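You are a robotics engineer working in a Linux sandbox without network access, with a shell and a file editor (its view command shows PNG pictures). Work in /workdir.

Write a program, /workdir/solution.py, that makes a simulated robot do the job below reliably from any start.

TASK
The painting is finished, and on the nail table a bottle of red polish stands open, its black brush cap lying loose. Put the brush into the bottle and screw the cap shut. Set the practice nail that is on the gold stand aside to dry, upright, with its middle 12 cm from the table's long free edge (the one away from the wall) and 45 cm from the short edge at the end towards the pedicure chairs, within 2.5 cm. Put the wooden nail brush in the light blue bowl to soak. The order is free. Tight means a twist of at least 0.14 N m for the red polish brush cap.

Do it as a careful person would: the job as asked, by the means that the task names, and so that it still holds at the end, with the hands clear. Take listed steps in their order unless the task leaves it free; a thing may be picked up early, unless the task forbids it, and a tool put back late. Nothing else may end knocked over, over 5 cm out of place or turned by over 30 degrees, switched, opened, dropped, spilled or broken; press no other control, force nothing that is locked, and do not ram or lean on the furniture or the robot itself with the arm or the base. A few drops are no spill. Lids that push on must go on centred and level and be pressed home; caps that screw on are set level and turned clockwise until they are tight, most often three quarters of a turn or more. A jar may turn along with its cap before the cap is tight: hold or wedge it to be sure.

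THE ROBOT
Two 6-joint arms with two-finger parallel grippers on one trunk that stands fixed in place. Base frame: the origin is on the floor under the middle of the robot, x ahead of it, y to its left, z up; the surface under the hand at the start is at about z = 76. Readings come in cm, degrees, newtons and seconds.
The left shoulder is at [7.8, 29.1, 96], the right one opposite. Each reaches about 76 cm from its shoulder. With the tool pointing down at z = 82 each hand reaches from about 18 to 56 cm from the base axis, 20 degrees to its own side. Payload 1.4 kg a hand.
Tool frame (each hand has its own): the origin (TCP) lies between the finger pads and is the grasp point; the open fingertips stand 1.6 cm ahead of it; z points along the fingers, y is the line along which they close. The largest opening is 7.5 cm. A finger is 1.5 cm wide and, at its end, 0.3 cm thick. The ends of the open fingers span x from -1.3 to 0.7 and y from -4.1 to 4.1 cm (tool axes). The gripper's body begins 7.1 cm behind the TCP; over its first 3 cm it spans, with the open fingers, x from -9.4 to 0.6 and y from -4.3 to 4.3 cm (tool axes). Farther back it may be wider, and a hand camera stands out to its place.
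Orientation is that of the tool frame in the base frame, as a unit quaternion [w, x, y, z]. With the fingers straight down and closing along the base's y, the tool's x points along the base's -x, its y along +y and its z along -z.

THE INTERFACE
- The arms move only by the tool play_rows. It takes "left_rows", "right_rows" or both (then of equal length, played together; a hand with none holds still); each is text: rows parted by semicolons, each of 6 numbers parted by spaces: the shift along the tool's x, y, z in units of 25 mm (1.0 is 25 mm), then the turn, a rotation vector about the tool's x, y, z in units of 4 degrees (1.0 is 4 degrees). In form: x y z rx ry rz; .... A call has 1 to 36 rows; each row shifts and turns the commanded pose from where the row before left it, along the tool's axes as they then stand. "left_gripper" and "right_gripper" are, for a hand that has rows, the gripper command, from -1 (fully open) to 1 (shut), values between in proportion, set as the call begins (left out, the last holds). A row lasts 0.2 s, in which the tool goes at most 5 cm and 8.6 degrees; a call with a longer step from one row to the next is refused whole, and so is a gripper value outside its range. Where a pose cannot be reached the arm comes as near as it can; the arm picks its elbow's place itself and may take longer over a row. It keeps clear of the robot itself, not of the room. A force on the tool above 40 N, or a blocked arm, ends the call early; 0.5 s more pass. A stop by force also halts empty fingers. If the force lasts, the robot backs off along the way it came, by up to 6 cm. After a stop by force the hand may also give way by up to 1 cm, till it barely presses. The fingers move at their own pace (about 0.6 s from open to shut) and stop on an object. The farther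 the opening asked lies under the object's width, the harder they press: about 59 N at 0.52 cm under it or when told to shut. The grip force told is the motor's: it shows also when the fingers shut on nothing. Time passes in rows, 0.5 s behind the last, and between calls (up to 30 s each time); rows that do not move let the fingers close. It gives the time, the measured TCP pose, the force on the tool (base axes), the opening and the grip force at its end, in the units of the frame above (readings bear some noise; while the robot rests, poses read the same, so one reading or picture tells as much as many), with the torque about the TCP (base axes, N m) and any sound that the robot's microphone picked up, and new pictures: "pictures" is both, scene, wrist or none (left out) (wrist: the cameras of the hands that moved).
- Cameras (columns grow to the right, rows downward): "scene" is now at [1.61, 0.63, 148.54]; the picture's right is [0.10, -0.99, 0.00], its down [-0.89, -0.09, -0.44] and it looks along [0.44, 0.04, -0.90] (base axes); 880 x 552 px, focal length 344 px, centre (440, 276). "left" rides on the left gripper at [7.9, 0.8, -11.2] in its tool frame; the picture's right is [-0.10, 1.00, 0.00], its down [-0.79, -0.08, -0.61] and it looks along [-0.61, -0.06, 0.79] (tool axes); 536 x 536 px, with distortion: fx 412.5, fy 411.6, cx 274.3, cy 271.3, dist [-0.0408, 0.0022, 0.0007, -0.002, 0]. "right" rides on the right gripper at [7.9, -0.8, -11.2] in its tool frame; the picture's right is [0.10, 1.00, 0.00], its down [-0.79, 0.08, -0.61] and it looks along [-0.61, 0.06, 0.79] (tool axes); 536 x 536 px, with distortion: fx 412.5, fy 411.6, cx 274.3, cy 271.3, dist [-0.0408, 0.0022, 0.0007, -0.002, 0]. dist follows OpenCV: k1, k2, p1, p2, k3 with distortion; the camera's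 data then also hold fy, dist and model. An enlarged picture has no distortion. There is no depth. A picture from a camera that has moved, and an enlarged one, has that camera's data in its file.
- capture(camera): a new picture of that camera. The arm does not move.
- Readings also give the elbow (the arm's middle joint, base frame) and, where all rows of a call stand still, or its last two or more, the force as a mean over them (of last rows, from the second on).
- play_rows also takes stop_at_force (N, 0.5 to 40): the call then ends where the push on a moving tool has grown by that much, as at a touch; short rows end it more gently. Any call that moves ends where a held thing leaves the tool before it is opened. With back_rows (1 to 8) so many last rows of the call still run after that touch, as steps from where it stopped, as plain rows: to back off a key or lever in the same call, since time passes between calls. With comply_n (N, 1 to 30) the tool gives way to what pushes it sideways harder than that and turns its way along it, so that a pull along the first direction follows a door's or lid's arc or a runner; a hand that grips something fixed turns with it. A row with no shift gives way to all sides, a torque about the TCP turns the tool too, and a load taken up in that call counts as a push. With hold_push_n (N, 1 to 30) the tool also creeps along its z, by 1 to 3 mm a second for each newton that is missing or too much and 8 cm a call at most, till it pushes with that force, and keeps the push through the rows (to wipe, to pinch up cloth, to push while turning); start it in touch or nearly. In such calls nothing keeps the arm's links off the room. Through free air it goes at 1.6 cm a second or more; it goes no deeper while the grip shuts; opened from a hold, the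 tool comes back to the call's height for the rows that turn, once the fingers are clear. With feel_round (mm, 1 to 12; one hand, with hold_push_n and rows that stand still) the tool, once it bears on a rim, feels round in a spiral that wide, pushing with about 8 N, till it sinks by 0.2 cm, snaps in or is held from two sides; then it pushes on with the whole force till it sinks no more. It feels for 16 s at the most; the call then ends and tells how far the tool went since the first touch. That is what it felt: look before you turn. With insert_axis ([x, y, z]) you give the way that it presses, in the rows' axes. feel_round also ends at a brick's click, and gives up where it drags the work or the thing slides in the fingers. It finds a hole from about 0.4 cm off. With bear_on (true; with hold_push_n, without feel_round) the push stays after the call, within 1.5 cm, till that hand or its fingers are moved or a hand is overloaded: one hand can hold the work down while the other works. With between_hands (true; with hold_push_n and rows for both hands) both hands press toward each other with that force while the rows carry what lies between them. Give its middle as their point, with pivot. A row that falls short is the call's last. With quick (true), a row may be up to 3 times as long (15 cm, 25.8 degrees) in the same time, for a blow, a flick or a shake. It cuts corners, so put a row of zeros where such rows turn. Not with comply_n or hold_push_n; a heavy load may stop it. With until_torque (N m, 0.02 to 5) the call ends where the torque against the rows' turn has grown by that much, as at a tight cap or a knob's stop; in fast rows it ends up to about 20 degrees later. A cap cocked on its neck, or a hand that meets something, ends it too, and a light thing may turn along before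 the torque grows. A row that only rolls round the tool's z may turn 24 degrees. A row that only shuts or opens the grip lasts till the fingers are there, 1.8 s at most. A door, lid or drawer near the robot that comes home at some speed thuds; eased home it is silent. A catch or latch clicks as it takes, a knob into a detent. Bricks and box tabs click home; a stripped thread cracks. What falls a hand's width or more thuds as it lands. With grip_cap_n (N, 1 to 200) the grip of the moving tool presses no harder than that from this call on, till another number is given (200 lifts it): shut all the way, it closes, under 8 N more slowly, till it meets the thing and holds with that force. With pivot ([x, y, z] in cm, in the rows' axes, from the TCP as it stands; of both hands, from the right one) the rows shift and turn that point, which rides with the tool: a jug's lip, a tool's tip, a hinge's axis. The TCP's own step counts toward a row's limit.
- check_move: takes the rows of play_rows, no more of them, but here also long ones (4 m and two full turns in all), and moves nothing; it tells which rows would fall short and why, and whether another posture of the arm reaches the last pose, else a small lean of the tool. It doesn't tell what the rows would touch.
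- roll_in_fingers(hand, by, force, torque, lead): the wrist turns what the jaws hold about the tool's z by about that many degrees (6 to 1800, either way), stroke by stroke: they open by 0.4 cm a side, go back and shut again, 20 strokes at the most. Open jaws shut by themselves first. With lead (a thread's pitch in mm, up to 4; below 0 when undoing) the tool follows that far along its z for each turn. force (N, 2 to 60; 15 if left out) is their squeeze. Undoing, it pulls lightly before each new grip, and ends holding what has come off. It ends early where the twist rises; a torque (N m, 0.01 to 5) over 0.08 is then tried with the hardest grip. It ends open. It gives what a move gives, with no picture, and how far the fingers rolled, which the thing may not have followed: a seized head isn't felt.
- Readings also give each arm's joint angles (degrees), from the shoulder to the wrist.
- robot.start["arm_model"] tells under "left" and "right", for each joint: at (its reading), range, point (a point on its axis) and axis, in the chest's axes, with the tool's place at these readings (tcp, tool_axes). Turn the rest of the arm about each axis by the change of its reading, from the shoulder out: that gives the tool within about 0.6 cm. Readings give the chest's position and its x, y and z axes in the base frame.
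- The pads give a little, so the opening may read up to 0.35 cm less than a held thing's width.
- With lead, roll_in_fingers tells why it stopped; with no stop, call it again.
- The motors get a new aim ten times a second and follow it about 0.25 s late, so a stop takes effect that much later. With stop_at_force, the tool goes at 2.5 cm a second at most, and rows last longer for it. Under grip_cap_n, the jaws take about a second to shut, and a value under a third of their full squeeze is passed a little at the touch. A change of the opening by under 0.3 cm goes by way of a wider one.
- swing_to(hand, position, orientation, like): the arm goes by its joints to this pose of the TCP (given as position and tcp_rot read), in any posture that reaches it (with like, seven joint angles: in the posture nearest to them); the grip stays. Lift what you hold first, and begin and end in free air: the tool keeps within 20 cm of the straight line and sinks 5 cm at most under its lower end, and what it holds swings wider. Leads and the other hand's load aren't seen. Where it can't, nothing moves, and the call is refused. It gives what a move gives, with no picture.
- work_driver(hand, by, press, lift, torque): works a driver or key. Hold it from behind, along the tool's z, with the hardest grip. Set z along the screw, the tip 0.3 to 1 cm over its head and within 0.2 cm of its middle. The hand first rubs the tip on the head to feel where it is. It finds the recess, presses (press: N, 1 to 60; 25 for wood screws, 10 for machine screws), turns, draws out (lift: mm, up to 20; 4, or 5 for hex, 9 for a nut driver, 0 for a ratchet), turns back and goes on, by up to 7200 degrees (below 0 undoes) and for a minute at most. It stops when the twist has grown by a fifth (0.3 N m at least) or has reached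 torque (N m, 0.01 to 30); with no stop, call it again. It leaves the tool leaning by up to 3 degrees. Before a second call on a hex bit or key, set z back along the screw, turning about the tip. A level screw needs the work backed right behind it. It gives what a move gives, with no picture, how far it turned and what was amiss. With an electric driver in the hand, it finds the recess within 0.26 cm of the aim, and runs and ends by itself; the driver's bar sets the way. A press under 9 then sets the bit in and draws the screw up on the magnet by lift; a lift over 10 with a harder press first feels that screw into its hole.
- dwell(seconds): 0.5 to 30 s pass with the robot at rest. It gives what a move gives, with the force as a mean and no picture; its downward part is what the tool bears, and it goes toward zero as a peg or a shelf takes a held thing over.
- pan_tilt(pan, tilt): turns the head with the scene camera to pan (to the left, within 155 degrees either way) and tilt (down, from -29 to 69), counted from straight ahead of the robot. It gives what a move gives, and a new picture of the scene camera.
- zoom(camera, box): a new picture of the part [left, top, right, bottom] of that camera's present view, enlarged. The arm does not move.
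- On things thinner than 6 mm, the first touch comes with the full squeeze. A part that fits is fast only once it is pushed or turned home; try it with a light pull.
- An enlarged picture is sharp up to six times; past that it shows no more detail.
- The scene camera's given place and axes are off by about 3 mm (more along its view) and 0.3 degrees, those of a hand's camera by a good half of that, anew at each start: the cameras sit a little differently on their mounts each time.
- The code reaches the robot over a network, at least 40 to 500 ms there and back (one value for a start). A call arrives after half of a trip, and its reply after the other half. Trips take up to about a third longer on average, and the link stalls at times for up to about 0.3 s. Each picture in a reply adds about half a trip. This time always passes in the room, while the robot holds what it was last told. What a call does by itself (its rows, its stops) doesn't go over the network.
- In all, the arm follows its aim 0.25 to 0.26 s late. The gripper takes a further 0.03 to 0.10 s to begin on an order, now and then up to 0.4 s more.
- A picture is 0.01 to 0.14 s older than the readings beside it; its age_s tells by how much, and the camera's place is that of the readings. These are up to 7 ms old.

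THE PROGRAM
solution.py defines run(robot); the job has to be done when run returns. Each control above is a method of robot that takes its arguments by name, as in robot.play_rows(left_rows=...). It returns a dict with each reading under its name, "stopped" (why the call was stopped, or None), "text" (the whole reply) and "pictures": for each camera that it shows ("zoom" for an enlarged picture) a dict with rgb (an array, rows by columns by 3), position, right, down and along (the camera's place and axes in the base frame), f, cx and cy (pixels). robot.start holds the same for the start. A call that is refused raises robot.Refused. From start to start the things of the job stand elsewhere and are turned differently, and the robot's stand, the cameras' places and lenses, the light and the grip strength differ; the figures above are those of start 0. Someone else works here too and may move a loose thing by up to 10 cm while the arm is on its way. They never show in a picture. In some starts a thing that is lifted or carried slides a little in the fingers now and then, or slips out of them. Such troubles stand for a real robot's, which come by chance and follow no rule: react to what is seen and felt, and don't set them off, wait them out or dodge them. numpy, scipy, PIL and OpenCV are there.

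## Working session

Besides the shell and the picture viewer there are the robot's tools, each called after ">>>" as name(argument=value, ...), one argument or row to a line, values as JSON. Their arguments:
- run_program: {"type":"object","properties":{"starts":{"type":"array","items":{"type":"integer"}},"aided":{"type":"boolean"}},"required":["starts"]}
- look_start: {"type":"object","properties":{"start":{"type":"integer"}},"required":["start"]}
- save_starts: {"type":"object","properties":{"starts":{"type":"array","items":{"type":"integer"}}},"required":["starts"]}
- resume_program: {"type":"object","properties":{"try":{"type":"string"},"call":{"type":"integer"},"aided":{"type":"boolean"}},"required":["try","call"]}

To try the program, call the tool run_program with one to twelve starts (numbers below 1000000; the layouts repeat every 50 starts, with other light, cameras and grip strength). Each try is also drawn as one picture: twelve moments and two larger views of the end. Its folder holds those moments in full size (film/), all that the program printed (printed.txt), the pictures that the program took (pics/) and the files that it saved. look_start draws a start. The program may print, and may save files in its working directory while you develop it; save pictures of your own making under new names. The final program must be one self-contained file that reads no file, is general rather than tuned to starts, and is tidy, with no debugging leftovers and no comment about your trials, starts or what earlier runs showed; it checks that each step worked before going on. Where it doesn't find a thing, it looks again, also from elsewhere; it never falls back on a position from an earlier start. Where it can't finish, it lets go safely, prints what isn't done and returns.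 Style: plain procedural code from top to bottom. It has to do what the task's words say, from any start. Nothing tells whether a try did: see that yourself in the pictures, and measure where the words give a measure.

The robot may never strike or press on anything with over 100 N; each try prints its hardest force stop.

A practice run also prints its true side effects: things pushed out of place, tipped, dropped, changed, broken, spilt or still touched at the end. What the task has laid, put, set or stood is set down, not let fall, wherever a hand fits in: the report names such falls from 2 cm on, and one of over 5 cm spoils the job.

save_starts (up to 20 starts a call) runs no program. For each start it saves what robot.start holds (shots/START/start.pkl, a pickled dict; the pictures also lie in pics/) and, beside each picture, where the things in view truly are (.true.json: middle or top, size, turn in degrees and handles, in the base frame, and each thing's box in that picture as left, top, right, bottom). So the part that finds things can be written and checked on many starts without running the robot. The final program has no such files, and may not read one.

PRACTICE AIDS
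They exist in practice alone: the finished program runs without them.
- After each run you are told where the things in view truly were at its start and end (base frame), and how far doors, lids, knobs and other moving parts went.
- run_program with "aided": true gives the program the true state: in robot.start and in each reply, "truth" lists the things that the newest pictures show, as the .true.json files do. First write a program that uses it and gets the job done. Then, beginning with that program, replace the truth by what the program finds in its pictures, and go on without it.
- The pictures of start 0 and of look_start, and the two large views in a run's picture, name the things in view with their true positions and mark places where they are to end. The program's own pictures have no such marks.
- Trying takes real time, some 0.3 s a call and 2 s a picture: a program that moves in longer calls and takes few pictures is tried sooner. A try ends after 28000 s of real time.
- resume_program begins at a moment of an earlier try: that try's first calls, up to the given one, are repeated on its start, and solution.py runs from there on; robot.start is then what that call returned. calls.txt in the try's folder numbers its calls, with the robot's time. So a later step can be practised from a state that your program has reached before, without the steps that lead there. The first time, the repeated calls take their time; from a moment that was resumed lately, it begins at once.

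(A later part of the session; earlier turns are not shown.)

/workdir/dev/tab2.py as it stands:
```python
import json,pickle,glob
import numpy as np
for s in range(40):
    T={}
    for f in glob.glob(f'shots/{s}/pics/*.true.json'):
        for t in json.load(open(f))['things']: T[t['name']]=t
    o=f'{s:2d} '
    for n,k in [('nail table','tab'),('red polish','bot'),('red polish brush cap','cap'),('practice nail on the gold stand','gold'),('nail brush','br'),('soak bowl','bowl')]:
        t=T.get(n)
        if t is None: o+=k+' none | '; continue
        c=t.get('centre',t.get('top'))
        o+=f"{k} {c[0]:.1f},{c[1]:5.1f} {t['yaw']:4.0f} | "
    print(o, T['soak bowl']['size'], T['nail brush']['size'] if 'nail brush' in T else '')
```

```bash
cd /workdir && cat src/c_see.py src/d_map.py src/dbg.py
```

```text
# ---------------------------------------------------------------- shapes and colours of the things

def rings(*profile):
    """Points of a solid of revolution about z, from (radius, height) pairs."""
    return np.vstack([radius * heading(np.arange(0.0, 360, 10)) + height * UP for radius, height in profile])


def rounded_block(length, width, *profile):
    """Points of a block with rounded corners, from (inset, height) pairs."""
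    corner = rings(*[(1.25 - inset, height) for inset, height in profile])[::3]
    return np.vstack([corner + [a * (length / 2 - 1.25), b * (width / 2 - 1.25), 0] for a in (-1, 1) for b in (-1, 1)])


NECK_TOP, CAP_LENGTH, STEM_LENGTH, CAP_RADIUS, CAP_SLANT = 4.85, 3.65, 3.1, 1.1, 5.0
# Convex parts with their colours. A thing's origin is under its middle; the cap's is in its opening.
PARTS = {
    "bottle": [("red", rings((1.5, 0.3), (1.52, 2.15))), ("dark", rings((0.75, NECK_TOP)))],
    "cap": [("black", rings((CAP_RADIUS, 0), (CAP_RADIUS, 1.15), (0.86, 3.5), (0.72, CAP_LENGTH))),
            ("red", rings((0.14, 0), (0.19, -2.5), (0.15, -STEM_LENGTH)))],
    "stand": [("gold", rings((1.88, 0), (1.9, 0.45), (1.75, 0.6)))],
    "brush": [("wood", rounded_block(9.5, 3.6, (0.2, 1.4), (0, 1.8), (0, 2.9), (0.45, 3.4)))],
    "bowl": [("blue", rings((6.95, 5.5)))],
    "pink bottle": [("pink", rings((1.5, 0.3), (1.52, 2.15)))],
    "coral bottle": [("coral", rings((1.5, 0.3), (1.52, 2.15)))],
}
# Convex solids that hold each thing whole, for keeping clear of it.
BOTTLE_BODY = rings((1.72, 0), (1.72, 3.2))
SHUT_BOTTLE = [BOTTLE_BODY, rings((1.1, 3.2), (1.1, 7.7))]
SOLIDS = {
    "bottle": [BOTTLE_BODY, rings((0.8, 3.2), (0.8, NECK_TOP))],
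    "cap": [points for _, points in PARTS["cap"]],
    "stand": [rings((1.9, 0), (1.9, 0.6)), rings((1.2, 0.6), (1.2, 2.7))],
    "brush": [rounded_block(9.5, 3.6, (0, 0), (0, 3.4))],
    "bowl": [rings((3.5, 0), (6.4, 2.0), (7.1, 5.6))],
    "pink bottle": SHUT_BOTTLE,
    "coral bottle": SHUT_BOTTLE,
}


def placed(points, pose):
    return pose[0] + points @ pose[1].T


def resting_pose(name, x, y, yaw=0.0):
    """The pose of a thing at rest on the table; the cap lies with its brush towards yaw."""
    if name == "cap":
        return np.array([x, y, TABLE_Z + 1.19]), turn(yaw * UP) @ turn([0, -90 - CAP_SLANT, 0])
    return np.array([x, y, TABLE_Z]), turn(yaw * UP)


def log_colours(picture):
    """Red and blue against green, and brightness, as logarithms."""
    level = np.log(cv2.GaussianBlur(picture["rgb"].astype(np.float32), (0, 0), 0.8) + 8)
    return np.stack([level[..., 0] - level[..., 1], level[..., 2] - level[..., 1], level.max(2)], -1)


def common_tint(colours, start=None):
    """The colour that most of the brighter ones among these share, or the like one nearest to start."""
    colours = colours[colours[:, 2] >= np.percentile(colours[:, 2], 95) - 0.5]
    if start is None:
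        counts, reds, blues = np.histogram2d(colours[:, 0], colours[:, 1], 50, [[-0.4, 0.6], [-0.7, 0.3]])
        i, j = np.unravel_index(ndimage.uniform_filter(counts, 3).argmax(), counts.shape)
        start = [reds[i] + 0.01, blues[j] + 0.01]
    tint = np.r_[start[:2], np.median(colours[:, 2])]
    for _ in range(2):
        near = np.linalg.norm(colours[:, :2] - tint[:2], axis=1) < 0.04
        if near.sum() > 30:
            tint = np.median(colours[near], 0)
    return tint


def tinted(world, camera, picture):
    """The picture with its colours told against the table top's, which takes out light and colour cast."""
    colours = log_colours(picture)
    if camera not in world["tints"]:
        rows, columns = np.indices(colours.shape[:2])[:, ::6, ::6].reshape(2, -1)
        ground = on_table(picture, np.c_[columns, rows])
        near = np.hypot(*ground[:, :2].T) < 80 if world["table"] is None else table_margin(world, ground) > 0
        world["tints"][camera] = common_tint(colours[rows[near], columns[near]])
    return {**picture, "colours": colours - common_tint(colours[::4, ::4].reshape(-1, 3), world["tints"][camera])}


def paint(picture, colour):
    """How surely each pixel has this colour: above zero inside, below zero outside."""
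    if colour not in picture:
        red, blue, light = np.moveaxis(picture["colours"], 2, 0)
        tests = {
            "table": lambda: [0.045 - abs(red), 0.05 - abs(blue + 0.01), (light + 0.65) / 3],
            "towel": lambda: [red - 0.01, 0.14 - red, -0.04 - blue, (light + 0.65) / 3],
            "red": lambda: [red - 0.33, 2 * (blue - 0.04 * red), 2 * (0.46 * red - blue)],
            "pink": lambda: [red - 0.25, 2 * (blue - 0.48 * red)],
            "coral": lambda: [red - 0.36, 2 * (0.02 * red - blue), 2 * (blue + 0.4 * red)],
            "gold": lambda: [-0.24 - blue, -2 * red - blue, 4 * (red - 0.06)],
            "wood": lambda: [2 * (red - 0.09), -0.6 * red - blue, blue + 1.9 * red, 0.36 - red],
            "blue": lambda: [2 * (-0.08 - red), red + 0.32, blue - 0.02, 0.3 - blue, (light + 0.7) / 3],
            "dark": lambda: [0.55 - np.exp(light), 0.5 - red],
            "black": lambda: [0.5 - np.exp(light), 0.3 - abs(red), blue + 0.2],
        }
        picture[colour] = np.min(tests[colour](), 0).astype(np.float32)
    return picture[colour]


def sample(image, pixels):
    return cv2.remap(image, pixels.astype(np.float32), None, cv2.INTER_LINEAR, borderMode=cv2.BORDER_REPLICATE)


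def outline_edges(picture, colour, points, reach):
    """Probe round a convex part's outline for the edge of its colour, within reach cm.

    Gives the probes as blends of the points, their outward directions in cm per pixel,
    the pixels of the edge, and at which probes it was found."""
    pixels = project(picture, points)
    hull = cv2.convexHull(pixels.astype(np.float32), returnPoints=False)[:, 0]
    sides = pixels[np.roll(hull, -1)] - pixels[hull]
    run = np.r_[0, np.cumsum(np.linalg.norm(sides, axis=1))]
    index, share = np.divmod(np.interp((np.arange(64) + 0.5) / 64 * run[-1], run, np.arange(len(run))), 1)
    index = index.astype(int) % len(hull)
    blends = np.zeros((64, len(points)))
    blends[np.arange(64), hull[index]] = 1 - share
    blends[np.arange(64), np.roll(hull, -1)[index]] += share
    outward = unit(sides[index][:, ::-1] * [1, -1] + 1e-9)
    scale = picture["f"] / max((points.mean(0) - picture["position"]) @ picture["along"], 1.0)
    steps = np.linspace(-1, 1, 41) * max(reach * scale, 2.5)
    probes = blends @ pixels
    values = sample(paint(picture, colour), probes[:, None] + steps[:, None] * outward[:, None])
    crossing = (values[:, :-1] > 0) & (values[:, 1:] <= 0)
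    at = steps[:-1] + (steps[1] - steps[0]) * values[:, :-1] / np.maximum(values[:, :-1] - values[:, 1:], 1e-6)
    at = np.where(crossing, at, 1e4)
    nearest = at[np.arange(64), abs(at).argmin(1)]
    return blends, outward / scale, probes + nearest[:, None] * outward, crossing.any(1) & in_frame(picture, probes)


def fit_outline(pictures, parts, pose_of, start, leeway, reaches=(1.0, 0.6, 0.3, 0.2, 0.15)):
    """Adjust the numbers of a pose until the parts' outlines lie on the pictures' colour edges.

    Gives the numbers, and for each picture and part the share of its outline that was found."""
    start = np.array(start, float)
    numbers = start.copy()
    for reach in reaches:
        probes = [(picture, points, outline_edges(picture, colour, placed(points, pose_of(numbers)), reach))
                  for picture in pictures for colour, points in parts]

        def misses(trial):
            pose = pose_of(trial)
            return [((project(picture, blends[found] @ placed(points, pose)) - edge[found]) * outward[found]).sum(1)
                    for picture, points, (blends, outward, edge, found) in probes]

        miss = np.concatenate(misses(numbers))
        slopes = np.stack([(np.concatenate(misses(numbers + 0.02 * step)) - miss) / 0.02
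                           for step in np.eye(len(numbers))], 1)
        prior = np.diag((0.15 / np.array(leeway, float)) ** 2)
        change = np.zeros(len(numbers))
        for _ in range(5):
            weighted = slopes.T / (1 + ((miss + slopes @ change) / (0.25 * reach)) ** 2)
            change = np.linalg.solve(weighted @ slopes + prior, prior @ (start - numbers) - weighted @ miss)
        numbers = numbers + change
    shares = [(abs(miss) < 0.8 * reaches[-1]).sum() / 64 for miss in misses(numbers)]
    return numbers, np.reshape(shares, (len(pictures), len(parts)))


def silhouette(picture, solids, grow=0.0):
    mask = np.zeros(picture["rgb"].shape[:2], np.uint8)
    for points in solids:
        depths = (points - picture["position"]) @ picture["along"]
        if depths.min() > 1:
            hull = cv2.convexHull(np.round(project(picture, points)).astype(np.int32))
            cv2.fillConvexPoly(mask, hull, 1)
            cv2.polylines(mask, [hull], True, 1, 1 + int(2 * grow * picture["f"] / depths.mean()))
    return mask > 0


def fit_resting(picture, name, place):
    """Fit a thing that rests near a place (x, y, yaw); gives the place and how well it fits, from 0 to 1."""
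    parts = PARTS[name]
    size = 2.0 if name == "bowl" else 1.3 if name == "brush" else 1.0
    place, shares = fit_outline([picture], parts, lambda numbers: resting_pose(name, *numbers), place, [3, 3, 40],
                                size * np.array([1.5, 1.0, 0.6, 0.3, 0.2, 0.15]))
    inside = silhouette(picture, [placed(parts[0][1], resting_pose(name, *place))])
    filled = (paint(picture, parts[0][0])[inside] > 0).mean() if inside.any() else 0.0
    return place, (shares.min() if name == "cap" else shares[0, 0]) * min(1.0, filled / 0.5)


def blobs(picture, colour, height, least, most):
    """Patches of a colour whose areas lie between these bounds, each as points at this height."""
    count, labels, stats, _ = cv2.connectedComponentsWithStats((paint(picture, colour) > 0).astype(np.uint8))
    found = []
    for label in 1 + np.flatnonzero(stats[1:, 4] > 12):
        left, top, width, rows, area = stats[label]
        pixels = np.argwhere(labels[top:top + rows, left:left + width] == label)[::1 + area // 400, ::-1]
        points = on_table(picture, pixels + [left, top], height)
        if least < area * ((points.mean(0) - picture["position"]) @ picture["along"] / picture["f"]) ** 2 < most:
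            found.append(points)
    return found


def first_guesses(picture, name):
    if name == "cap":
        stems = [stem.mean(0) for stem in blobs(picture, "red", 1.3, 0.25, 14)]
        bodies = [body.mean(0) for body in blobs(picture, "black", 1.1, 3, 22)]
        return [[*(body + 1.75 * unit(stem - body))[:2], bearing(stem - body)]
                for body in bodies for stem in stems if 2 < np.linalg.norm(stem - body) < 7]
    height, least, most = {"stand": (0.4, 1.5, 16), "brush": (2.6, 10, 55), "bowl": (5.5, 25, 260)}.get(name, (1.3, 2.5, 16))
    guesses = []
    for points in blobs(picture, PARTS[name][0][0], height, least, most):
        along = np.linalg.eigh(np.cov(points[:, :2].T))[1][:, 1]
        guesses.append([*points.mean(0)[:2], bearing(along) if name == "brush" else 0.0])
    return guesses


def find_thing(world, pictures, name):
    """The place (x, y, yaw) where a thing fits best in these pictures and how well, or None and 0."""
    fits = [fit_resting(picture, name, guess) for picture in pictures for guess in first_guesses(picture, name)
            if table_margin(world, np.array(guess)) > -1 and np.hypot(*guess[:2]) < 90]
    return max(fits, key=lambda fit: fit[1], default=(None, 0.0))


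# ---------------------------------------------------------------- the table

def table_margin(world, points):
    """How far inside the table's edges points lie."""
    table = world["table"]
    local = (points[..., :2] - table["corner"]) @ table["axes"]
    return np.minimum(local, table["size"] - local).min(-1)


def fit_table(pictures):
    """The table top as a corner, two axes and a size.

    The corner joins the free long edge and the short edge towards the pedicure chairs, which is the
    left one for someone who faces the wall. The axes run from it to the wall and along the free edge."""
    corner, shape, scale = np.array([-50.0, -160.0]), (600, 960), 3
    top = np.zeros(shape, bool)
    for picture in pictures:
        pixels = project(picture, grid_points(corner, shape, scale))
        top |= in_frame(picture, pixels) & (sample(paint(picture, "table"), pixels) > 0)
    labels, count = ndimage.label(ndimage.binary_opening(top, iterations=2))
    if not count:
        return None
    top = labels == 1 + np.bincount(labels.ravel())[1:].argmax()
    points = corner + np.argwhere(top & ~ndimage.binary_erosion(top)) / scale
    box = cv2.boxPoints(cv2.minAreaRect(points.astype(np.float32)))
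    inward = unit(min(box[1] - box[0], box[2] - box[1], key=np.linalg.norm))
    inward = inward * np.sign(inward @ box.mean(0))
    for band in (4.0, 1.5, 1.0):
        depth = points @ inward
        edge = points[depth < np.percentile(depth, 1) + band]
        across = np.linalg.eigh(np.cov(edge.T))[1][:, 0]
        inward = across * np.sign(across @ inward)
    axes = np.array([inward, [inward[1], -inward[0]]]).T
    local = points @ axes
    eye = pictures[0]["position"]
    front = np.median(edge @ inward)
    front += (front - eye[:2] @ inward) * TOP_THICKNESS / (eye[2] - TABLE_Z)  # the edge's face shows below it
    start = np.array([front, np.sort(local[:, 1])[15]])
    return {"corner": axes @ start, "axes": axes, "size": local.max(0) - start}


# ---------------------------------------------------------------- what is in the way

CELL, MAP_CORNER, MAP_SHAPE, MAP_LEVELS = 0.5, np.array([-40.0, -115.0]), (270, 460), 36
PLATE = ((-8.0, -41.0), (16.0, 41.0), 13.5)  # the robot's own mounting plate: two corners and its height
# A finger's cross-sections in the tool frame: z, its least x, and its thickness.
FINGER = np.array([(-7.1, -9.6, 2.8), (-5.7, -9.6, 2.6), (-4, -5.2, 2.3), (-2, -3.5, 1.5), (0, -2, 0.75), (1.6, -0.7, 0.3)])


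def cell_of(points):
    return np.clip(np.round((points[..., :2] - MAP_CORNER) / CELL), 0, np.array(MAP_SHAPE) - 1).astype(np.int32)


def solids_of(name, place):
    return [placed(points, resting_pose(name, *place)) for points in SOLIDS[name]]


def clutter_heights(world, views):
    """How high anything but the known things may stand on each cell, judged by what it hides of the table."""
    ground = grid_points(MAP_CORNER, MAP_SHAPE, 1 / CELL)
    masks = []
    for view in views:
        hidden = (paint(view, "table") < 0) & (paint(view, "towel") < 0)
        for name, place in world["things"].items():
            hidden &= ~silhouette(view, solids_of(name, place), 0.7)
        masks.append(ndimage.binary_opening(ndimage.binary_closing(hidden), iterations=2).astype(np.float32))
    heights, blocked = np.zeros(MAP_SHAPE), table_margin(world, ground) > 1.5
    for level in range(28):
        for view, mask in zip(views, masks):
            blocked &= sample(mask, project(view, ground + level * CELL * UP)) > 0.5
        heights += CELL * blocked
    labels, count = ndimage.label(heights > 0)
    index = np.arange(count + 1)
    areas = ndimage.sum(heights > 0, labels, index) * CELL ** 2
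    eye = views[0]["position"]
    steepness = (eye[2] - TABLE_Z) / np.maximum(np.linalg.norm(ground[..., :2] - eye[:2], axis=2), 1)
    tallest = np.clip(ndimage.maximum(heights, labels, index)[labels] - 2.5 * steepness, 2.8, 11)
    return np.clip(heights + 1, 2.8, tallest) * (areas[labels] > 3)


def stamp(heights, points, height):
    mask = np.zeros(MAP_SHAPE, np.uint8)
    cv2.fillConvexPoly(mask, cv2.convexHull(np.ascontiguousarray(cell_of(points)[:, ::-1])), 1)
    np.maximum(heights, mask * height, out=heights)


def free_space(world, *leave_out):
    """For each level and cell, how far it is to the nearest thing but those named."""
    heights = world["clutter"].copy()
    (x0, y0), (x1, y1), plate_height = PLATE
    stamp(heights, np.array([[x0, y0], [x0, y1], [x1, y1], [x1, y0]]), plate_height)
    for name, place in world["things"].items():
        if name not in leave_out:
            for points in solids_of(name, place):
                stamp(heights, points, points[:, 2].max() - TABLE_Z)
    aside = CELL * np.array([cv2.distanceTransform((heights <= level * CELL).astype(np.uint8), cv2.DIST_L2, 5)
                             for level in range(MAP_LEVELS)]).clip(0, 40)
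    space = aside.copy()
    for above in range(1, 8):
        space[above:] = np.minimum(space[above:], np.hypot(aside[:-above], above * CELL))
    return space - CELL / 2


def clearance(space, points):
    """The least distance of each set of points from the things on the table."""
    cells = cell_of(points)
    levels = np.clip(np.round((points[..., 2] - TABLE_Z) / CELL), 0, MAP_LEVELS - 1).astype(int)
    return space[levels, cells[..., 0], cells[..., 1]].min(-1)


def box_points(x, y, z, step=1.5):
    spans = [np.linspace(a, b, int(np.ceil(abs(b - a) / step)) + 1) for a, b in (x, y, z)]
    points = np.stack(np.meshgrid(*spans), -1).reshape(-1, 3)
    return points[((points == points.min(0)) | (points == points.max(0))).any(1)]


def hand_points(hand, width):
    """Points on the fingers, the gripper's body, its camera and the wrist, in the tool frame."""
    camera = 0.85 * SIDE[hand]
    parts = [box_points((-9.6, 0.6), (-4.5, 4.5), (-10.1, -7.1), 2.3),
             box_points((7.3, 10.1), (camera - 1.4, camera + 1.4), (-13.7, -10.9)),
             box_points((1, 6), (camera, camera), (-12.4, -12.4)),
             rings((3.3, -13), (5, -16), (5, -20))[::3] - [CRANK, 0, 0]]
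    for z in (-7.1, -5.7, -4, -2.6, -1.3, 0, 0.8, 1.6):
        least, thick = np.interp(z, FINGER[:, 0], FINGER[:, 1]), np.interp(z, FINGER[:, 0], FINGER[:, 2])
        parts += [box_points((least, 0.7), (side * width / 2, side * (width / 2 + thick)), (z, z)) for side in (1, -1)]
    return np.vstack(parts)


import pickle, time
LEVEL = 1
def _f(a):
    if isinstance(a, np.ndarray): return np.array2string(a, precision=2, suppress_small=True, max_line_width=300, separator=' ').replace('  ', ' ').replace('  ', ' ')
    if isinstance(a, (float, np.floating)): return '%.2f' % a
    return str(a)
def note(*a, level=1):
    if level <= LEVEL:
        with open('log.txt', 'a') as f: f.write(' '.join(_f(x) for x in a) + '\n')
def keep(name, obj):
    pickle.dump(obj, open(name + '.pkl', 'wb'))
```

```bash
cd /workdir && cat dev/exp_common.py dev/mk.sh dev/e1.py dev/e2.py dev/load.py
```

```text
def park0(world,hand):
    s=SIDE[hand]
    swing(world,hand,inverse(hand,np.array([6,55*s,102.]),tool_axes(90*s,5))[0])
def quick_survey(world):
    robot=world['robot']
    for h in SIDE: park0(world,h)
    r=robot.pan_tilt(pan=-5,tilt=55); world['reply']=world['first']=r; sc=world['scene']=r['pictures']['scene']
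    for x in(42,70):
        for y in(-25,15):
            z=enlarge(world,'scene',sc,[x,y,76],1100/sc['f']); world.setdefault('tiles',[]).append(z)
            for s in find_spots(z,130):
                if not len(world['spots']) or np.linalg.norm(world['spots'][:,:2]-s[:2],axis=1).min()>.4: world['spots']=np.vstack([world['spots'],s])
    note('spots',len(world['spots']))
NM={'bottle':'red polish','cap':'red polish brush cap','stand':'practice nail on the gold stand','brush':'nail brush','bowl':'soak bowl'}
def truth(reply,name):
    for t in reply.get('truth',[]):
        if t['name']==NM[name]: return t
def quick_things(world,names):
    sc=world['scene']=tinted(world,'scene',world['scene'])
    world['table']=fit_table([sc])
    out={}; tiles=[tinted(world,'scene',t) for t in world.pop('tiles')]
    for n in names:
        t={'centre':np.r_[find_thing(world,tiles,n)[0][:2],77]}
        z=tinted(world,'scene',enlarge(world,'scene',sc,t['centre'],6))
        out[n],s=find_thing(world,[z],n)
        note(n,out[n],s,t['centre'])
    return out
def spy(world,point,*names):
    size=np.array([880,552.]); half=size/12; m=np.clip(project(world['scene'],point),half,size-half)
    r=world['robot'].zoom(camera='scene',box=[int(v) for v in np.r_[m-half,m+half]])
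    for n in names: note('   truth',n,{k:v for k,v in (truth(r,n) or {}).items() if k not in('name','size')})
    return r['pictures']['zoom']
def tell(world,hand,tag=''):
    r=world['reply']; p,R=true_pose(world,hand)
    note(tag,'p',p,'z',R[:,2],'F',np.array(r[hand+'_contact_force']),'T',np.array(r[hand+'_ft_torque']),'w',r[hand+'_grip_width'],r[hand+'_grasp_force'],'j6',r[hand+'_joint angles'][-1],r['stopped'],'|',[l for l in r['text'].split('\n') if not l.startswith(('left_','right_','chest','head','time'))])
K=np.array([80,80,80,10,10,10.])
def jac(hand,q):
    tcp,axes,points,hinges=forward(hand,q)
    return np.hstack([np.cross(hinges,tcp-points)/100,hinges])
def state(world,h,tag):
    r=world['reply']; q=read_joints(world,h); w=np.r_[r[h+'_contact_force'],r[h+'_ft_torque']]
    t={x['name']:x for x in world['robot'].capture(camera=h)['truth']}
    o=[(t[n]['centre'],t[n]['yaw'],t[n]['tilt']) for n in('red polish','red polish brush cap') if n in t]
    rel=wrap(o[1][1]-o[0][1]) if len(o)==2 else None
    note(tag,true_pose(world,h)[0],'w',w,'grip',r[h+'_grip_width'],'j6',q[5],'lag',world[h]['aim']-q,'tau',-jac(h,q)@w,r['stopped'],*o,'rel',rel)
#!/bin/bash
# mk.sh experiment.py : all sources + helpers + the experiment's run
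cd /workdir; cat src/a_head.py src/dbg.py $(ls src/[b-y]_*.py) dev/exp_common.py "$@" > solution.py; python3 -m py_compile solution.py
def run(robot):
    world=new_world(robot); quick_survey(world)
    P=quick_things(world,['cap','bottle'])
    h='right'
    cp,cR=resting_pose('cap',*P['cap']); yaw=P['cap'][2]+180
    R=tool_axes(yaw,-35)
    grip=cp+cR[:,2]*1.2
    tcp=grip-R[:,2]*1.0
    swing(world,h,joints_for(world,h,tcp+14*UP,R)[0])
    hand_look(world,h)
    set_fingers(world,h,4.5)
    settle(world,h,tcp+2*UP,R,0.2)
    move(world,h,tcp,R,touching=True); tell(world,h,'down')
    p,Rt=true_pose(world,h); held=(Rt.T@(cp-p),Rt.T@cR); held[0][1]=0; note('held',held[0],held[1][:,2])
    set_fingers(world,h,0,25); tell(world,h,'shut')
    move(world,h,tcp+12*UP,R); tell(world,h,'up')
    b=np.array([*P['bottle'][:2],76]); az=bearing(b-shoulder(h))
    up=held[1][:,2]; lean=np.degrees(np.arctan2(-up[0],-up[2])); note('lean',lean)
    R2=tool_axes(az+30,lean); seat=b+UP*NECK_TOP-R2@held[0]
    tcp2=seat+UP*(STEM_LENGTH+2.5)
    j0=read_joints(world,h); j1,sp=joints_for(world,h,tcp2+3*UP,R2)
    drive(world,h,np.linspace(j0,j1,20)[1:])
    hand_look(world,h)
    out=[]
    for dz in (5.6,3.6,2,0.3):
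        settle(world,h,seat+dz*UP,R2); tell(world,h,'dz %.1f'%dz)
        out.append((hand_look(world,h),spy(world,b+5*UP,'cap','bottle'),true_pose(world,h)))
    move(world,h,seat-0.4*UP,R2,touching=True); tell(world,h,'seat')
    out.append((hand_look(world,h),spy(world,b+5*UP,'cap','bottle'),true_pose(world,h)))
    set_fingers(world,h,5); tell(world,h,'open')
    out.append((hand_look(world,h),spy(world,b+5*UP,'cap','bottle'),true_pose(world,h)))
    move(world,h,seat+8*UP-3*R2[:,2],R2)
    spy(world,b+5*UP,'cap','bottle')
    R3=tool_axes(az,0); top=b+UP*(NECK_TOP+1.6)
    j0=read_joints(world,h); j1,sp=joints_for(world,h,top+8*UP,R3)
    drive(world,h,np.linspace(j0,j1,15)[1:])
    out.append((hand_look(world,h),None,true_pose(world,h)))
    settle(world,h,top,R3,0.1); tell(world,h,'top')
    out.append((hand_look(world,h),spy(world,b+5*UP,'cap','bottle'),true_pose(world,h)))
    keep('w',{k:v for k,v in world.items() if k!='robot'}|{'P':P,'out':out,'held':held})
def run(robot):
    world=pickle.load(open('/workdir/runs/013_start28/w.pkl','rb')); world['robot']=robot; h='right'
    b=np.array([*world['P']['bottle'][:2],76])+[.1,.1,0]; az=bearing(b-shoulder(h))
    top=b+UP*7.0
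    def push(yaws,N,**k):
        path=[]
        for y,n in zip(*np.broadcast_arrays(yaws,N)):
            q=joints_for(world,h,top,tool_axes(az+y,0))[0]
            path.append(q+np.degrees(jac(h,q)@[0,0,-n,0,0,0]/K))
        return drive(world,h,path,touching=True,**k)
    y=0
    for N,lim,ut in [(15,80,0),(15,80,0),(12,40,0),(18,40,0),(24,40,0),(30,40,0),(36,40,0),(36,40,.3),(36,40,.24),(36,40,.2),(36,40,.16),(36,40,.12),(36,40,.08)]:
        follow(world,h,[(top,tool_axes(az+y,0)) for y in np.linspace(y,lim,20)])
        settle(world,h,top,tool_axes(az+lim,0),0.1)
        set_fingers(world,h,0)
        push(lim,np.linspace(2,N,8)); state(world,h,'press %d %.2f'%(N,ut))
        if ut:
            if not push(np.linspace(lim,-lim,30)[1:],N,until_torque=ut):
                state(world,h,'STOPPED')
                for i in range(2): world['reply']=robot.dwell(seconds=1); state(world,h,'dwell')
                return
            state(world,h,'  turn')
        else:
            for a in (lim,0):
                push(np.linspace(a,a-lim,12)[1:],N); state(world,h,'  turn')
        push(-lim,np.linspace(N,0,8)); y=-lim
        set_fingers(world,h,5)
import glob
for _f_ in ['src/a_head.py','src/dbg.py']+sorted(glob.glob('src/[b-z]_*.py')): exec(compile(open(_f_).read(),_f_,'exec'))
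np.set_printoptions(linewidth=200,suppress=True,precision=2)
def note(*a,level=1):
    if level<=LEVEL: print(*[_f(x) for x in a])
```

```bash
cd /workdir && python3 dev/tab2.py; cat dev/t_map.py dev/t_see.py dev/survey_prog.py dev/mont.py; cat shots/0/pics/*scene*.true.json | head -c 5000
```

```text
 0 tab 65.5, -2.5    0 | bot 37.4,  3.0  -71 | cap 44.6, -2.1    3 | gold 60.5,-12.4    7 | br 57.6, 18.0  130 | bowl 45.2,-13.1 -115 |  [14.0, 13.6, 5.6] [9.5, 3.6, 3.4]
 1 tab 70.5, -7.5    0 | bot 62.4, 10.9 -159 | cap 50.3,-10.1    0 | gold 58.3,-10.1   89 | br 69.9, 18.5  -20 | bowl 51.5,-28.6   16 |  [14.0, 13.6, 5.6] [9.5, 3.6, 3.4]
 2 tab 60.5, -7.5    0 | bot 49.2,  1.9  147 | cap 40.3,-10.1    0 | gold 61.5, -0.4  -43 | br 57.7, 14.5  -51 | bowl 40.8,-26.8  148 |  [14.0, 13.6, 5.6] [9.5, 3.6, 3.4]
 3 tab 70.5,-12.5    0 | bot 64.9,  0.7  -19 | cap 50.3,-15.1    0 | gold 61.5,-23.1   98 | br 68.1, 12.7  -91 | bowl 47.7,-38.1   21 |  [14.0, 13.6, 5.6] [9.5, 3.6, 3.4]
 4 tab 65.5, -7.5    0 | bot 47.0, 18.9  -62 | cap 45.3,-10.1    0 | gold 55.1, -4.6   89 | br 59.3, 26.5  113 | bowl 43.1,-23.0   28 |  [14.0, 13.6, 5.6] [9.5, 3.6, 3.4]
 5 tab 70.5, -7.5    0 | bot 54.9,  0.3  145 | cap 50.3,-10.1    0 | gold 52.3,-15.5 -108 | br 65.8, 21.5  166 | bowl 39.7,-22.6  -80 |  [14.0, 13.6, 5.6] [9.5, 3.6, 3.4]
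 6 tab 65.5, -7.5    0 | bot 56.8,  7.6  -80 | cap 45.3,-10.1    0 | gold 52.8, -2.1  -52 | br 65.8, 21.4   53 | bowl 46.4,-20.4   59 |  [14.0, 13.6, 5.6] [9.5, 3.6, 3.4]
 7 tab 65.5, -7.5    0 | bot 50.7,  9.4  -10 | cap 45.3,-10.1    0 | gold 52.0,-15.4 -176 | br 58.5, 24.3  171 | bowl 42.2,-34.6  -91 |  [14.0, 13.6, 5.6] [9.5, 3.6, 3.4]
 8 tab 70.5, -2.5    0 | bot 52.5, 18.5   43 | cap 50.3, -5.1    0 | gold 59.1, -0.2  -30 | br 67.0, 13.9  -11 | bowl 49.6,-22.9   27 |  [14.0, 13.6, 5.6] [9.5, 3.6, 3.4]
 9 tab 60.5,-12.5    0 | bot 32.6, -6.7 -180 | cap 40.3,-15.1    0 | gold 61.7, -2.5  -70 | br 58.8,  4.3 -166 | bowl 35.3,-24.4 -131 |  [14.0, 13.6, 5.6] [9.5, 3.6, 3.4]
10 tab 60.5, -2.5    0 | bot 38.2,  6.8 -157 | cap 40.3, -5.1    0 | gold 46.5, -6.1   38 | br 64.4,  9.3   14 | bowl 32.0,-15.6  127 |  [14.0, 13.6, 5.6] [9.5, 3.6, 3.4]
11 tab 65.8, 12.7   45 | bot 40.7, 17.9   -7 | cap 53.3, -3.4   45 | gold 56.1,  4.4  132 | br 33.7, 29.5   12 | bowl 60.9,-22.9  -10 |  [14.0, 13.6, 5.6] [9.5, 3.6, 3.4]
12 tab 70.5,-12.5    0 | bot 50.6, -4.5  -13 | cap 50.3,-15.1    0 | gold 64.0,-15.0 -123 | br 61.3,  3.0  -42 | bowl 48.6,-34.2  102 |  [14.0, 13.6, 5.6] [9.5, 3.6, 3.4]
13 tab 65.5, -2.5    0 | bot 38.9,  2.1  -89 | cap 45.3, -5.1    0 | gold 53.8,  4.6 -178 | br 65.8, 22.8  140 | bowl 42.7,-20.9  -55 |  [14.0, 13.6, 5.6] [9.5, 3.6, 3.4]
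14 tab 65.5, -7.5    0 | bot 54.6,  4.6   93 | cap 45.0, -8.5    1 | gold 62.9,-16.3    0 | br 65.9, 15.6   50 | bowl 45.6,-18.9 -112 |  [14.0, 13.6, 5.6] [9.5, 3.6, 3.4]
15 tab 65.5, -7.5    0 | bot 33.2,  7.1   -2 | cap 45.3,-10.1    0 | gold 60.7,-13.1  -66 | br 60.4,  8.3   36 | bowl 40.0,-22.6 -153 |  [14.0, 13.6, 5.6] [9.5, 3.6, 3.4]
16 tab 70.5, -2.5    0 | bot 54.8,  7.3   68 | cap 50.3, -5.1    0 | gold 62.3, -8.1  144 | br 62.2, 33.1    4 | bowl 42.3,-17.1   42 |  [14.0, 13.6, 5.6] [9.5, 3.6, 3.4]
17 tab 70.5, -7.5    0 | bot 43.8, -1.2  -79 | cap 50.3,-10.1    0 | gold 59.4, -7.8  -46 | br 57.1, 18.8   26 | bowl 38.2,-25.8  -92 |  [14.0, 13.6, 5.6] [9.5, 3.6, 3.4]
18 tab 65.5, -7.5    0 | bot 38.8, 14.0 -101 | cap 45.4, -6.1   -1 | gold 54.0, -5.4   58 | br 61.8, 25.5 -121 | bowl 44.1,-18.7 -148 |  [14.0, 13.6, 5.6] [9.5, 3.6, 3.4]
19 tab 41.0,-51.6  -45 | bot 35.2,-38.7  -43 | cap 24.9,-39.1  -45 | gold 29.3,-40.9 -150 | br 60.7,-22.1  -66 | bowl 6.2,-51.1   43 |  [14.0, 13.6, 5.6] [9.5, 3.6, 3.4]
20 tab 41.0,-51.6  -45 | bot 40.7,-24.2 -141 | cap 24.9,-39.2  -45 | gold none | br 57.5,-20.6   83 | bowl 5.8,-50.2 -149 |  [14.0, 13.6, 5.6] [9.5, 3.6, 3.4]
21 tab 65.5, -7.5    0 | bot 40.0,  3.1 -153 | cap 45.3,-10.1    0 | gold 59.1,-12.0   52 | br 67.2,  2.2  -97 | bowl 35.7,-22.1   30 |  [14.0, 13.6, 5.6] [9.5, 3.6, 3.4]
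22 tab 65.5, -2.5    0 | bot 41.1, 11.1   80 | cap 45.3, -5.1    0 | gold 57.3, -1.7  166 | br 63.9, 26.8 -158 | bowl 44.6,-18.2 -124 |  [14.0, 13.6, 5.6] [9.5, 3.6, 3.4]
23 tab 70.5, -2.5    0 | bot 46.3, 15.2  154 | cap 50.3, -5.1    0 | gold 61.3, -4.3  -40 | br 61.6, 32.1   89 | bowl 44.3,-26.1   82 |  [14.0, 13.6, 5.6] [9.5, 3.6, 3.4]
24 tab 70.5, -7.5    0 | bot 58.7, 18.3 -118 | cap 50.3,-10.1    0 | gold 59.9, -5.8  -40 | br 66.7, 12.9  109 | bowl 47.4,-23.0   46 |  [14.0, 13.6, 5.6] [9.5, 3.6, 3.4]
25 tab 60.5, -7.5    0 | bot 34.3,  1.4  -25 | cap 40.3,-10.1    0 | gold 51.5, -7.3  -88 | br 41.1, 13.1   96 | bowl 42.0,-30.2    7 |  [14.0, 13.6, 5.6] [9.5, 3.6, 3.4]
26 tab 70.5, -2.5    0 | bot 44.7, 10.0  -17 | cap 50.3, -5.1    0 | gold 62.5, -0.9   23 | br 55.2, 20.6 -166 | bowl 45.6,-25.3  -78 |  [14.0, 13.6, 5.6] [9.5, 3.6, 3.4]
27 tab 65.5,-12.5    0 | bot 54.4,  0.4  -94 | cap 45.3,-15.1    0 | gold 62.0,-19.1  -59 | br 49.3, 17.7 -178 | bowl 41.2,-25.2  -37 |  [14.0, 13.6, 5.6] [9.5, 3.6, 3.4]
28 tab 60.5,-12.5    0 | bot 33.9, -6.3   85 | cap 40.3,-15.1    0 | gold 55.9,-21.6 -172 | br 63.1, -3.1  -10 | bowl 40.2,-39.6  -28 |  [14.0, 13.6, 5.6] [9.5, 3.6, 3.4]
29 tab 60.5, -7.5    0 | bot 49.5, 12.0   73 | cap 40.3,-10.1    0 | gold 57.0,-15.4   97 | br 48.5, 25.3  -29 | bowl 35.3,-19.6  119 |  [14.0, 13.6, 5.6] [9.5, 3.6, 3.4]
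30 tab 65.8, 12.7   45 | bot 35.4, 16.3 -131 | cap 53.3, -3.4   45 | gold 63.5, -0.6   69 | br 50.4, 28.3 -105 | bowl 58.8,-24.5   44 |  [14.0, 13.6, 5.6] [9.5, 3.6, 3.4]
31 tab 65.8, 12.7   45 | bot 44.1, 15.6  165 | cap 53.3, -3.4   45 | gold 52.6,  5.2  -75 | br 51.3, 21.6   87 | bowl 61.4,-17.8   72 |  [14.0, 13.6, 5.6] [9.5, 3.6, 3.4]
32 tab 65.5, -7.5    0 | bot 48.6, 17.9  -27 | cap 45.3,-10.1    0 | gold 57.9,-12.4  179 | br 56.8, 10.1 -154 | bowl 39.4,-19.6  108 |  [14.0, 13.6, 5.6] [9.5, 3.6, 3.4]
33 tab 65.5,-12.5    0 | bot 35.0, -3.2    4 | cap 45.3,-15.1    0 | gold 56.4,-18.9  180 | br 64.0, 22.4   45 | bowl 34.5,-20.7  -90 |  [14.0, 13.6, 5.6] [9.5, 3.6, 3.4]
34 tab 72.8,  5.6   45 | bot 40.9, 14.0  110 | cap none | gold 64.8, -2.3  127 | br 45.0, 28.1   60 | bowl 61.6,-28.2  -35 |  [14.0, 13.6, 5.6] [9.5, 3.6, 3.4]
35 tab 65.8, 12.7   45 | bot 46.0, 12.9 -169 | cap 53.3, -3.4   45 | gold 56.4,  3.0   49 | br 54.2, 20.7 -115 | bowl 62.6,-22.0 -141 |  [14.0, 13.6, 5.6] [9.5, 3.6, 3.4]
36 tab 65.8, 12.7   45 | bot 43.1,  5.5  100 | cap 53.3, -3.4   45 | gold 63.9,  2.7  179 | br 36.8, 18.6  128 | bowl 63.2,-23.5 -139 |  [14.0, 13.6, 5.6] [9.5, 3.6, 3.4]
37 tab 65.5, -7.5    0 | bot 41.5, 12.3 -103 | cap 45.3,-10.1    0 | gold 51.8, -2.6   80 | br 58.7, 27.0  107 | bowl 40.4,-20.5  -61 |  [14.0, 13.6, 5.6] [9.5, 3.6, 3.4]
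38 tab 65.5, -7.5    0 | bot 52.8,  7.0  -28 | cap 45.3,-10.1    0 | gold 55.3, -7.4  -97 | br 53.1, 15.3 -143 | bowl 41.3,-31.4  -12 |  [14.0, 13.6, 5.6] [9.5, 3.6, 3.4]
39 tab 60.5, -7.5    0 | bot 57.2,  8.5 -136 | cap 40.3,-10.1    0 | gold 56.1,-17.1   66 | br 42.7, 18.6  103 | bowl 34.2,-21.4 -124 |  [14.0, 13.6, 5.6] [9.5, 3.6, 3.4]
exec(open('dev/load.py').read())
ims=[]
for f in sorted(glob.glob('runs/*/survey.pkl')):
    S=pickle.load(open(f,'rb'))
    w={'tints':{},'table':None}
    wide=[tinted(w,'scene',r['pictures']['scene']) for r in [S['first'],S['work']]+S['wide']]
    w['table']=fit_table(wide)
    tiles=[tinted(w,'scene',t['pictures']['zoom']) for t in S['tiles']]
    w['things']={n:p for n in PARTS for p,s in [find_thing(w,tiles,n)] if s>.2}
    t0=time.time(); H=w['clutter']=clutter_heights(w,[wide[1]]); t1=time.time(); sp=free_space(w); print(f,t1-t0,time.time()-t1)
    tv=top_view(wide[1],MAP_CORNER,MAP_SHAPE,2)[0][...,::-1].copy()
    col=cv2.applyColorMap((H/11*255).astype(np.uint8),cv2.COLORMAP_JET)
    tv[H>0]=col[H>0]; k=(sp[0]<0)&(H==0); tv[k&~ndimage.binary_erosion(k)]=(0,255,0)
    tv=tv[60:,60:380][::-1,::-1].copy(); cv2.putText(tv,f.split('/')[1][9:],(3,200),0,.5,(0,255,255)); ims.append(tv)
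cv2.imwrite('pics/m.png',cv2.resize(np.vstack([np.hstack(ims[i:i+3]) for i in range(0,15,3)]),None,fx=1.5,fy=1.5,interpolation=cv2.INTER_NEAREST))
print(len(hand_points('left',5)))
exec(open('dev/load.py').read())
NM={'bottle':'red polish','cap':'red polish brush cap','stand':'practice nail on the gold stand','brush':'nail brush','bowl':'soak bowl'}
for f in sorted(glob.glob('runs/*/survey.pkl')):
    S=pickle.load(open(f,'rb')); T=S['T']; Rt=turn([0,0,T['nail table']['yaw']]); c0=np.array(T['nail table']['top'])
    w={'tints':{},'table':None}; t0=time.time()
    wide=[tinted(w,'scene',r['pictures']['scene']) for r in [S['first'],S['work']]+S['wide']]
    tb=w['table']=fit_table(wide)
    goal=tb['corner']+tb['axes']@[12,45]
    o=[f.split('/')[1][9:],goal-(c0+Rt@[-25.5,27.5,0])[:2],tb['size'].round()]
    tiles=[tinted(w,'scene',t['pictures']['zoom']) for t in S['tiles']]
    for n in PARTS:
        pl,sc=find_thing(w,tiles,n)
        if pl is None: o+=['|',n,'NONE']; continue
        tr=np.array(T[NM[n]]['centre']) if n in NM else c0+Rt@{'pink bottle':[-5.5,7.5,0],'coral bottle':[.5,.5,0]}[n]
        if n=='cap': tr=tr+Rt@[0,.28,0]
        o+=['|',n[:4],(pl[:2]-tr[:2]).round(1),sc]
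        if n=='cap': o.append('%.0f'%(pl[2]-90-T[NM[n]]['yaw']))
        if n=='brush': o.append('%.0f'%((pl[2]-T[NM[n]]['yaw']+90)%180-90))
    note(*o)
print(time.time()-t0)
import numpy as np, pickle, time, cv2
from scipy.spatial.transform import Rotation as Rot
def proj(p,X):
    d=np.array(X)-p['position']; z=d@p['along']
    return p['cx']+p['f']*(d@p['right'])/z, p['cy']+p.get('fy',p['f'])*(d@p['down'])/z
def q2R(q): return Rot.from_quat([q[1],q[2],q[3],q[0]]).as_matrix()
def R2q(R):
    q=Rot.from_matrix(R).as_quat(); return [float(q[3]),float(q[0]),float(q[1]),float(q[2])]
def rot(ax,deg): 
    ax=np.array(ax,float); return Rot.from_rotvec(ax/np.linalg.norm(ax)*np.radians(deg)).as_matrix()
DOWN=np.diag([-1.,1,-1])
def ori(yaw,tilt): # tilt>0: fingers point forward (camera side goes down)
    return rot([0,0,1],yaw)@rot([0,1,0],-tilt)@DOWN
def pose(r,h): return np.array(r[h+'_position'],float),q2R(r[h+'_tcp_rot'])
def rows_between(p0,R0,p1,R1,step=4.,turn=8.):
    rv=Rot.from_matrix(R0.T@R1).as_rotvec()
    n=max(1,int(np.ceil(max(np.linalg.norm(p1-p0)/step,np.degrees(np.linalg.norm(rv))/turn))))
    rows=[];R=R0
    for i in range(n):
        rows.append(np.r_[R.T@(p1-p0)/n/2.5,np.degrees(rv)/n/4]); R=R@Rot.from_rotvec(rv/n).as_matrix()
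    return rows
def txt(rows): return ';'.join(' '.join('%.5f'%v for v in r) for r in rows)
def err(r,h,p,R):
    a,A=pose(r,h); return np.round(a-p,2),np.round(np.degrees(Rot.from_matrix(A@R.T).as_rotvec()),2)
def fk(m,q):
    T=np.eye(4); pts=[];axs=[]
    for a,p,q0,qq in zip(m['axis'],m['point'],m['at'],q):
        a=np.array(a);p=np.array(p)
        if not a.any(): continue
        pts.append(T[:3,:3]@p+T[:3,3]+[0,0,96]); axs.append(T[:3,:3]@a)
        E=np.eye(4);E[:3,:3]=rot(a,qq-q0);E[:3,3]=p-E[:3,:3]@p; T=T@E
    return T[:3,:3]@m['tcp']+T[:3,3]+[0,0,96], T[:3,:3]@np.array(m['tool_axes']).T,np.array(pts),np.array(axs)
def ik(h,p,R):
    s=1 if h=='left' else -1
    p=np.asarray(p,float);R=np.asarray(R)
    x,z=R[...,0],R[...,2]
    W=p-16.64*z-4.41*x-[6,30*s,96]
    az=np.arctan2(W[...,1],W[...,0]); e=np.stack([np.cos(az),np.sin(az),0*az],-1); n=np.stack([-np.sin(az),np.cos(az),0*az],-1)
    pit=np.arctan2((z*e).sum(-1),z[...,2])%(2*np.pi); side=np.arcsin((z*n).sum(-1))
    r=np.hypot(W[...,0],W[...,1])-2-7.4*np.sin(pit); hh=W[...,2]-7.4*np.cos(pit)
    d=np.hypot(r,hh); a,b=26.4,25.22
    j2=np.arctan2(r,hh)-np.arccos(np.clip((a*a+d*d-b*b)/(2*a*d),-1,1)); j3=np.pi-np.arccos(np.clip((a*a+b*b-d*d)/(2*a*b),-1,1))+np.radians(13.76)
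    ax5=-np.cos(pit)[...,None]*e+np.sin(pit)[...,None]*np.array([0,0,1.])
    j6=np.arctan2((np.cross(-ax5,x)*z).sum(-1),(-ax5*x).sum(-1))
    return np.degrees(np.stack([-s*az,j2,j3,pit-j2-j3,np.pi/2+s*side,-s*j6],-1)),d
def park(robot,psi):
    for hand,s in(('left',1),('right',-1)):
        a=psi+s*90
        robot.swing_to(hand=hand,position=[6+25*np.cos(np.radians(a)),s*30+25*np.sin(np.radians(a)),102],orientation=R2q(ori(a,5)))
def run(robot):
    out={}
    T={t['name']:t for t in robot.start['truth']}
    park(robot,0)
    r=robot.pan_tilt(pan=0,tilt=55);  out['first']=r
    psi=T['nail table']['yaw']
    if abs(psi)>15: park(robot,psi)
    out['wide']=[robot.pan_tilt(pan=psi+d,tilt=52) for d in(-45,45)]
    c=np.array(T['nail table']['top']); Rt=rot([0,0,1],psi)
    m=c+Rt@[-15,0,0]
    r=robot.pan_tilt(pan=float(np.degrees(np.arctan2(m[1],m[0]))),tilt=55); out['work']=r
    p=r['pictures']['scene']
    u,v=proj(p,np.array([c+Rt@[x,y,0] for x in(-38,15) for y in(-50,50)]))
    u0,u1,v0,v1=max(0,u.min()),min(880,u.max()),max(0,v.min()),min(552,v.max())
    w=880*p['f']/1100;h=w*552/880
    out['tiles']=[]
    for a in np.linspace(u0,u1-w,int(np.ceil((u1-u0)/w*1.05))):
        for b in np.linspace(v0,max(v0,v1-h),int(np.ceil((v1-v0)/h))):
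            out['tiles'].append(robot.zoom(camera='scene',box=[int(a),int(b),int(a+w),int(b+h)]))
    for r in out['tiles']: T.update({t['name']:t for t in r['truth']})
    out['close']={}
    for n in('red polish','red polish brush cap','practice nail on the gold stand'):
        u,v=proj(p,T[n]['centre'])
        out['close'][n]=robot.zoom(camera='scene',box=[int(u-73),int(v-46),int(u+73),int(v+46)])
    out['T']=T
    pickle.dump(out,open('survey.pkl','wb'))
import sys,cv2,numpy as np
# mont.py out cols scale files...
out,cols,sc=sys.argv[1],int(sys.argv[2]),float(sys.argv[3])
ims=[]
for f in sys.argv[4:]:
    crop=None
    if ':' in f: f,c=f.split(':'); crop=[int(x) for x in c.split(',')]
    im=cv2.imread(f)
    if crop: im=im[crop[1]:crop[3],crop[0]:crop[2]]
    im=cv2.resize(im,None,fx=sc,fy=sc,interpolation=cv2.INTER_AREA if sc<1 else cv2.INTER_CUBIC)
    cv2.putText(im,f.split('/')[-1][:-4],(3,12),0,0.4,(0,255,0),1)
    ims.append(im)
h=max(i.shape[0] for i in ims); w=max(i.shape[1] for i in ims)
rows=(len(ims)+cols-1)//cols
M=np.zeros((rows*h,cols*w,3),np.uint8)
for k,i in enumerate(ims): M[(k//cols)*h:(k//cols)*h+i.shape[0],(k%cols)*w:(k%cols)*w+i.shape[1]]=i
cv2.imwrite(out,M)
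{"time_s": 0.0, "things": [{"name": "red polish", "centre": [37.4, 3.0, 78.4], "size": [3.4, 3.4, 4.9], "yaw": -71.0, "tilt": 0, "foot_top_z": [76.0, 80.9], "box": [439, 263, 454, 282]}, {"name": "practice nail on the gold stand", "centre": [60.5, -12.4, 77.3], "size": [3.8, 3.8, 2.6], "yaw": 7.0, "tilt": 0, "foot_top_z": [76.0, 78.6]}, {"name": "nail table", "top": [65.5, -2.5, 76.0], "size": [72.0, 140.0], "yaw": 0.0}, {"name": "nail brush", "centre": [57.6, 18.0, 77.7], "size": [9.5, 3.6, 3.4], "yaw": 130.0, "tilt": 0, "foot_top_z": [76.0, 79.4], "box": [381, 183, 413, 210]}, {"name": "soak bowl", "centre": [45.2, -13.1, 78.8], "size": [14.0, 13.6, 5.6], "yaw": -115.0, "tilt": 0, "foot_top_z": [76.0, 81.6], "box": [490, 231, 531, 271]}, {"name": "red polish brush cap", "centre": [44.6, -2.1, 77.1], "size": [2.2, 2.2, 6.8], "yaw": 3.0, "tilt": 95, "foot_top_z": [75.6, 78.7], "box": [457, 245, 471, 254]}, {"name": "pink polish brush cap", "centre": [60.0, 5.0, 80.2], "size": [2.2, 2.2, 6.8], "yaw": -90.0, "tilt": 0, "foot_top_z": [76.9, 83.6], "box": [443, 176, 452, 192]}, {"name": "pink polish", "centre": [60.0, 5.0, 78.4], "size": [3.4, 3.4, 4.9], "yaw": -90.0, "tilt": 0, "foot_top_z": [76.0, 80.9], "box": [440, 188, 454, 204]}, {"name": "practice nail on the grey stand", "centre": [59.7, -18.5, 77.3], "size": [3.8, 3.8, 2.6], "yaw": 0.0, "tilt": 0, "foot_top_z": [76.0, 78.6]}, {"name": "coral polish brush cap", "centre": [66.0, -2.0, 80.2], "size": [2.2, 2.2, 6.8], "yaw": -70.0, "tilt": 0, "foot_top_z": [76.9, 83.6], "box": [472, 160, 481, 176]}]}
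```

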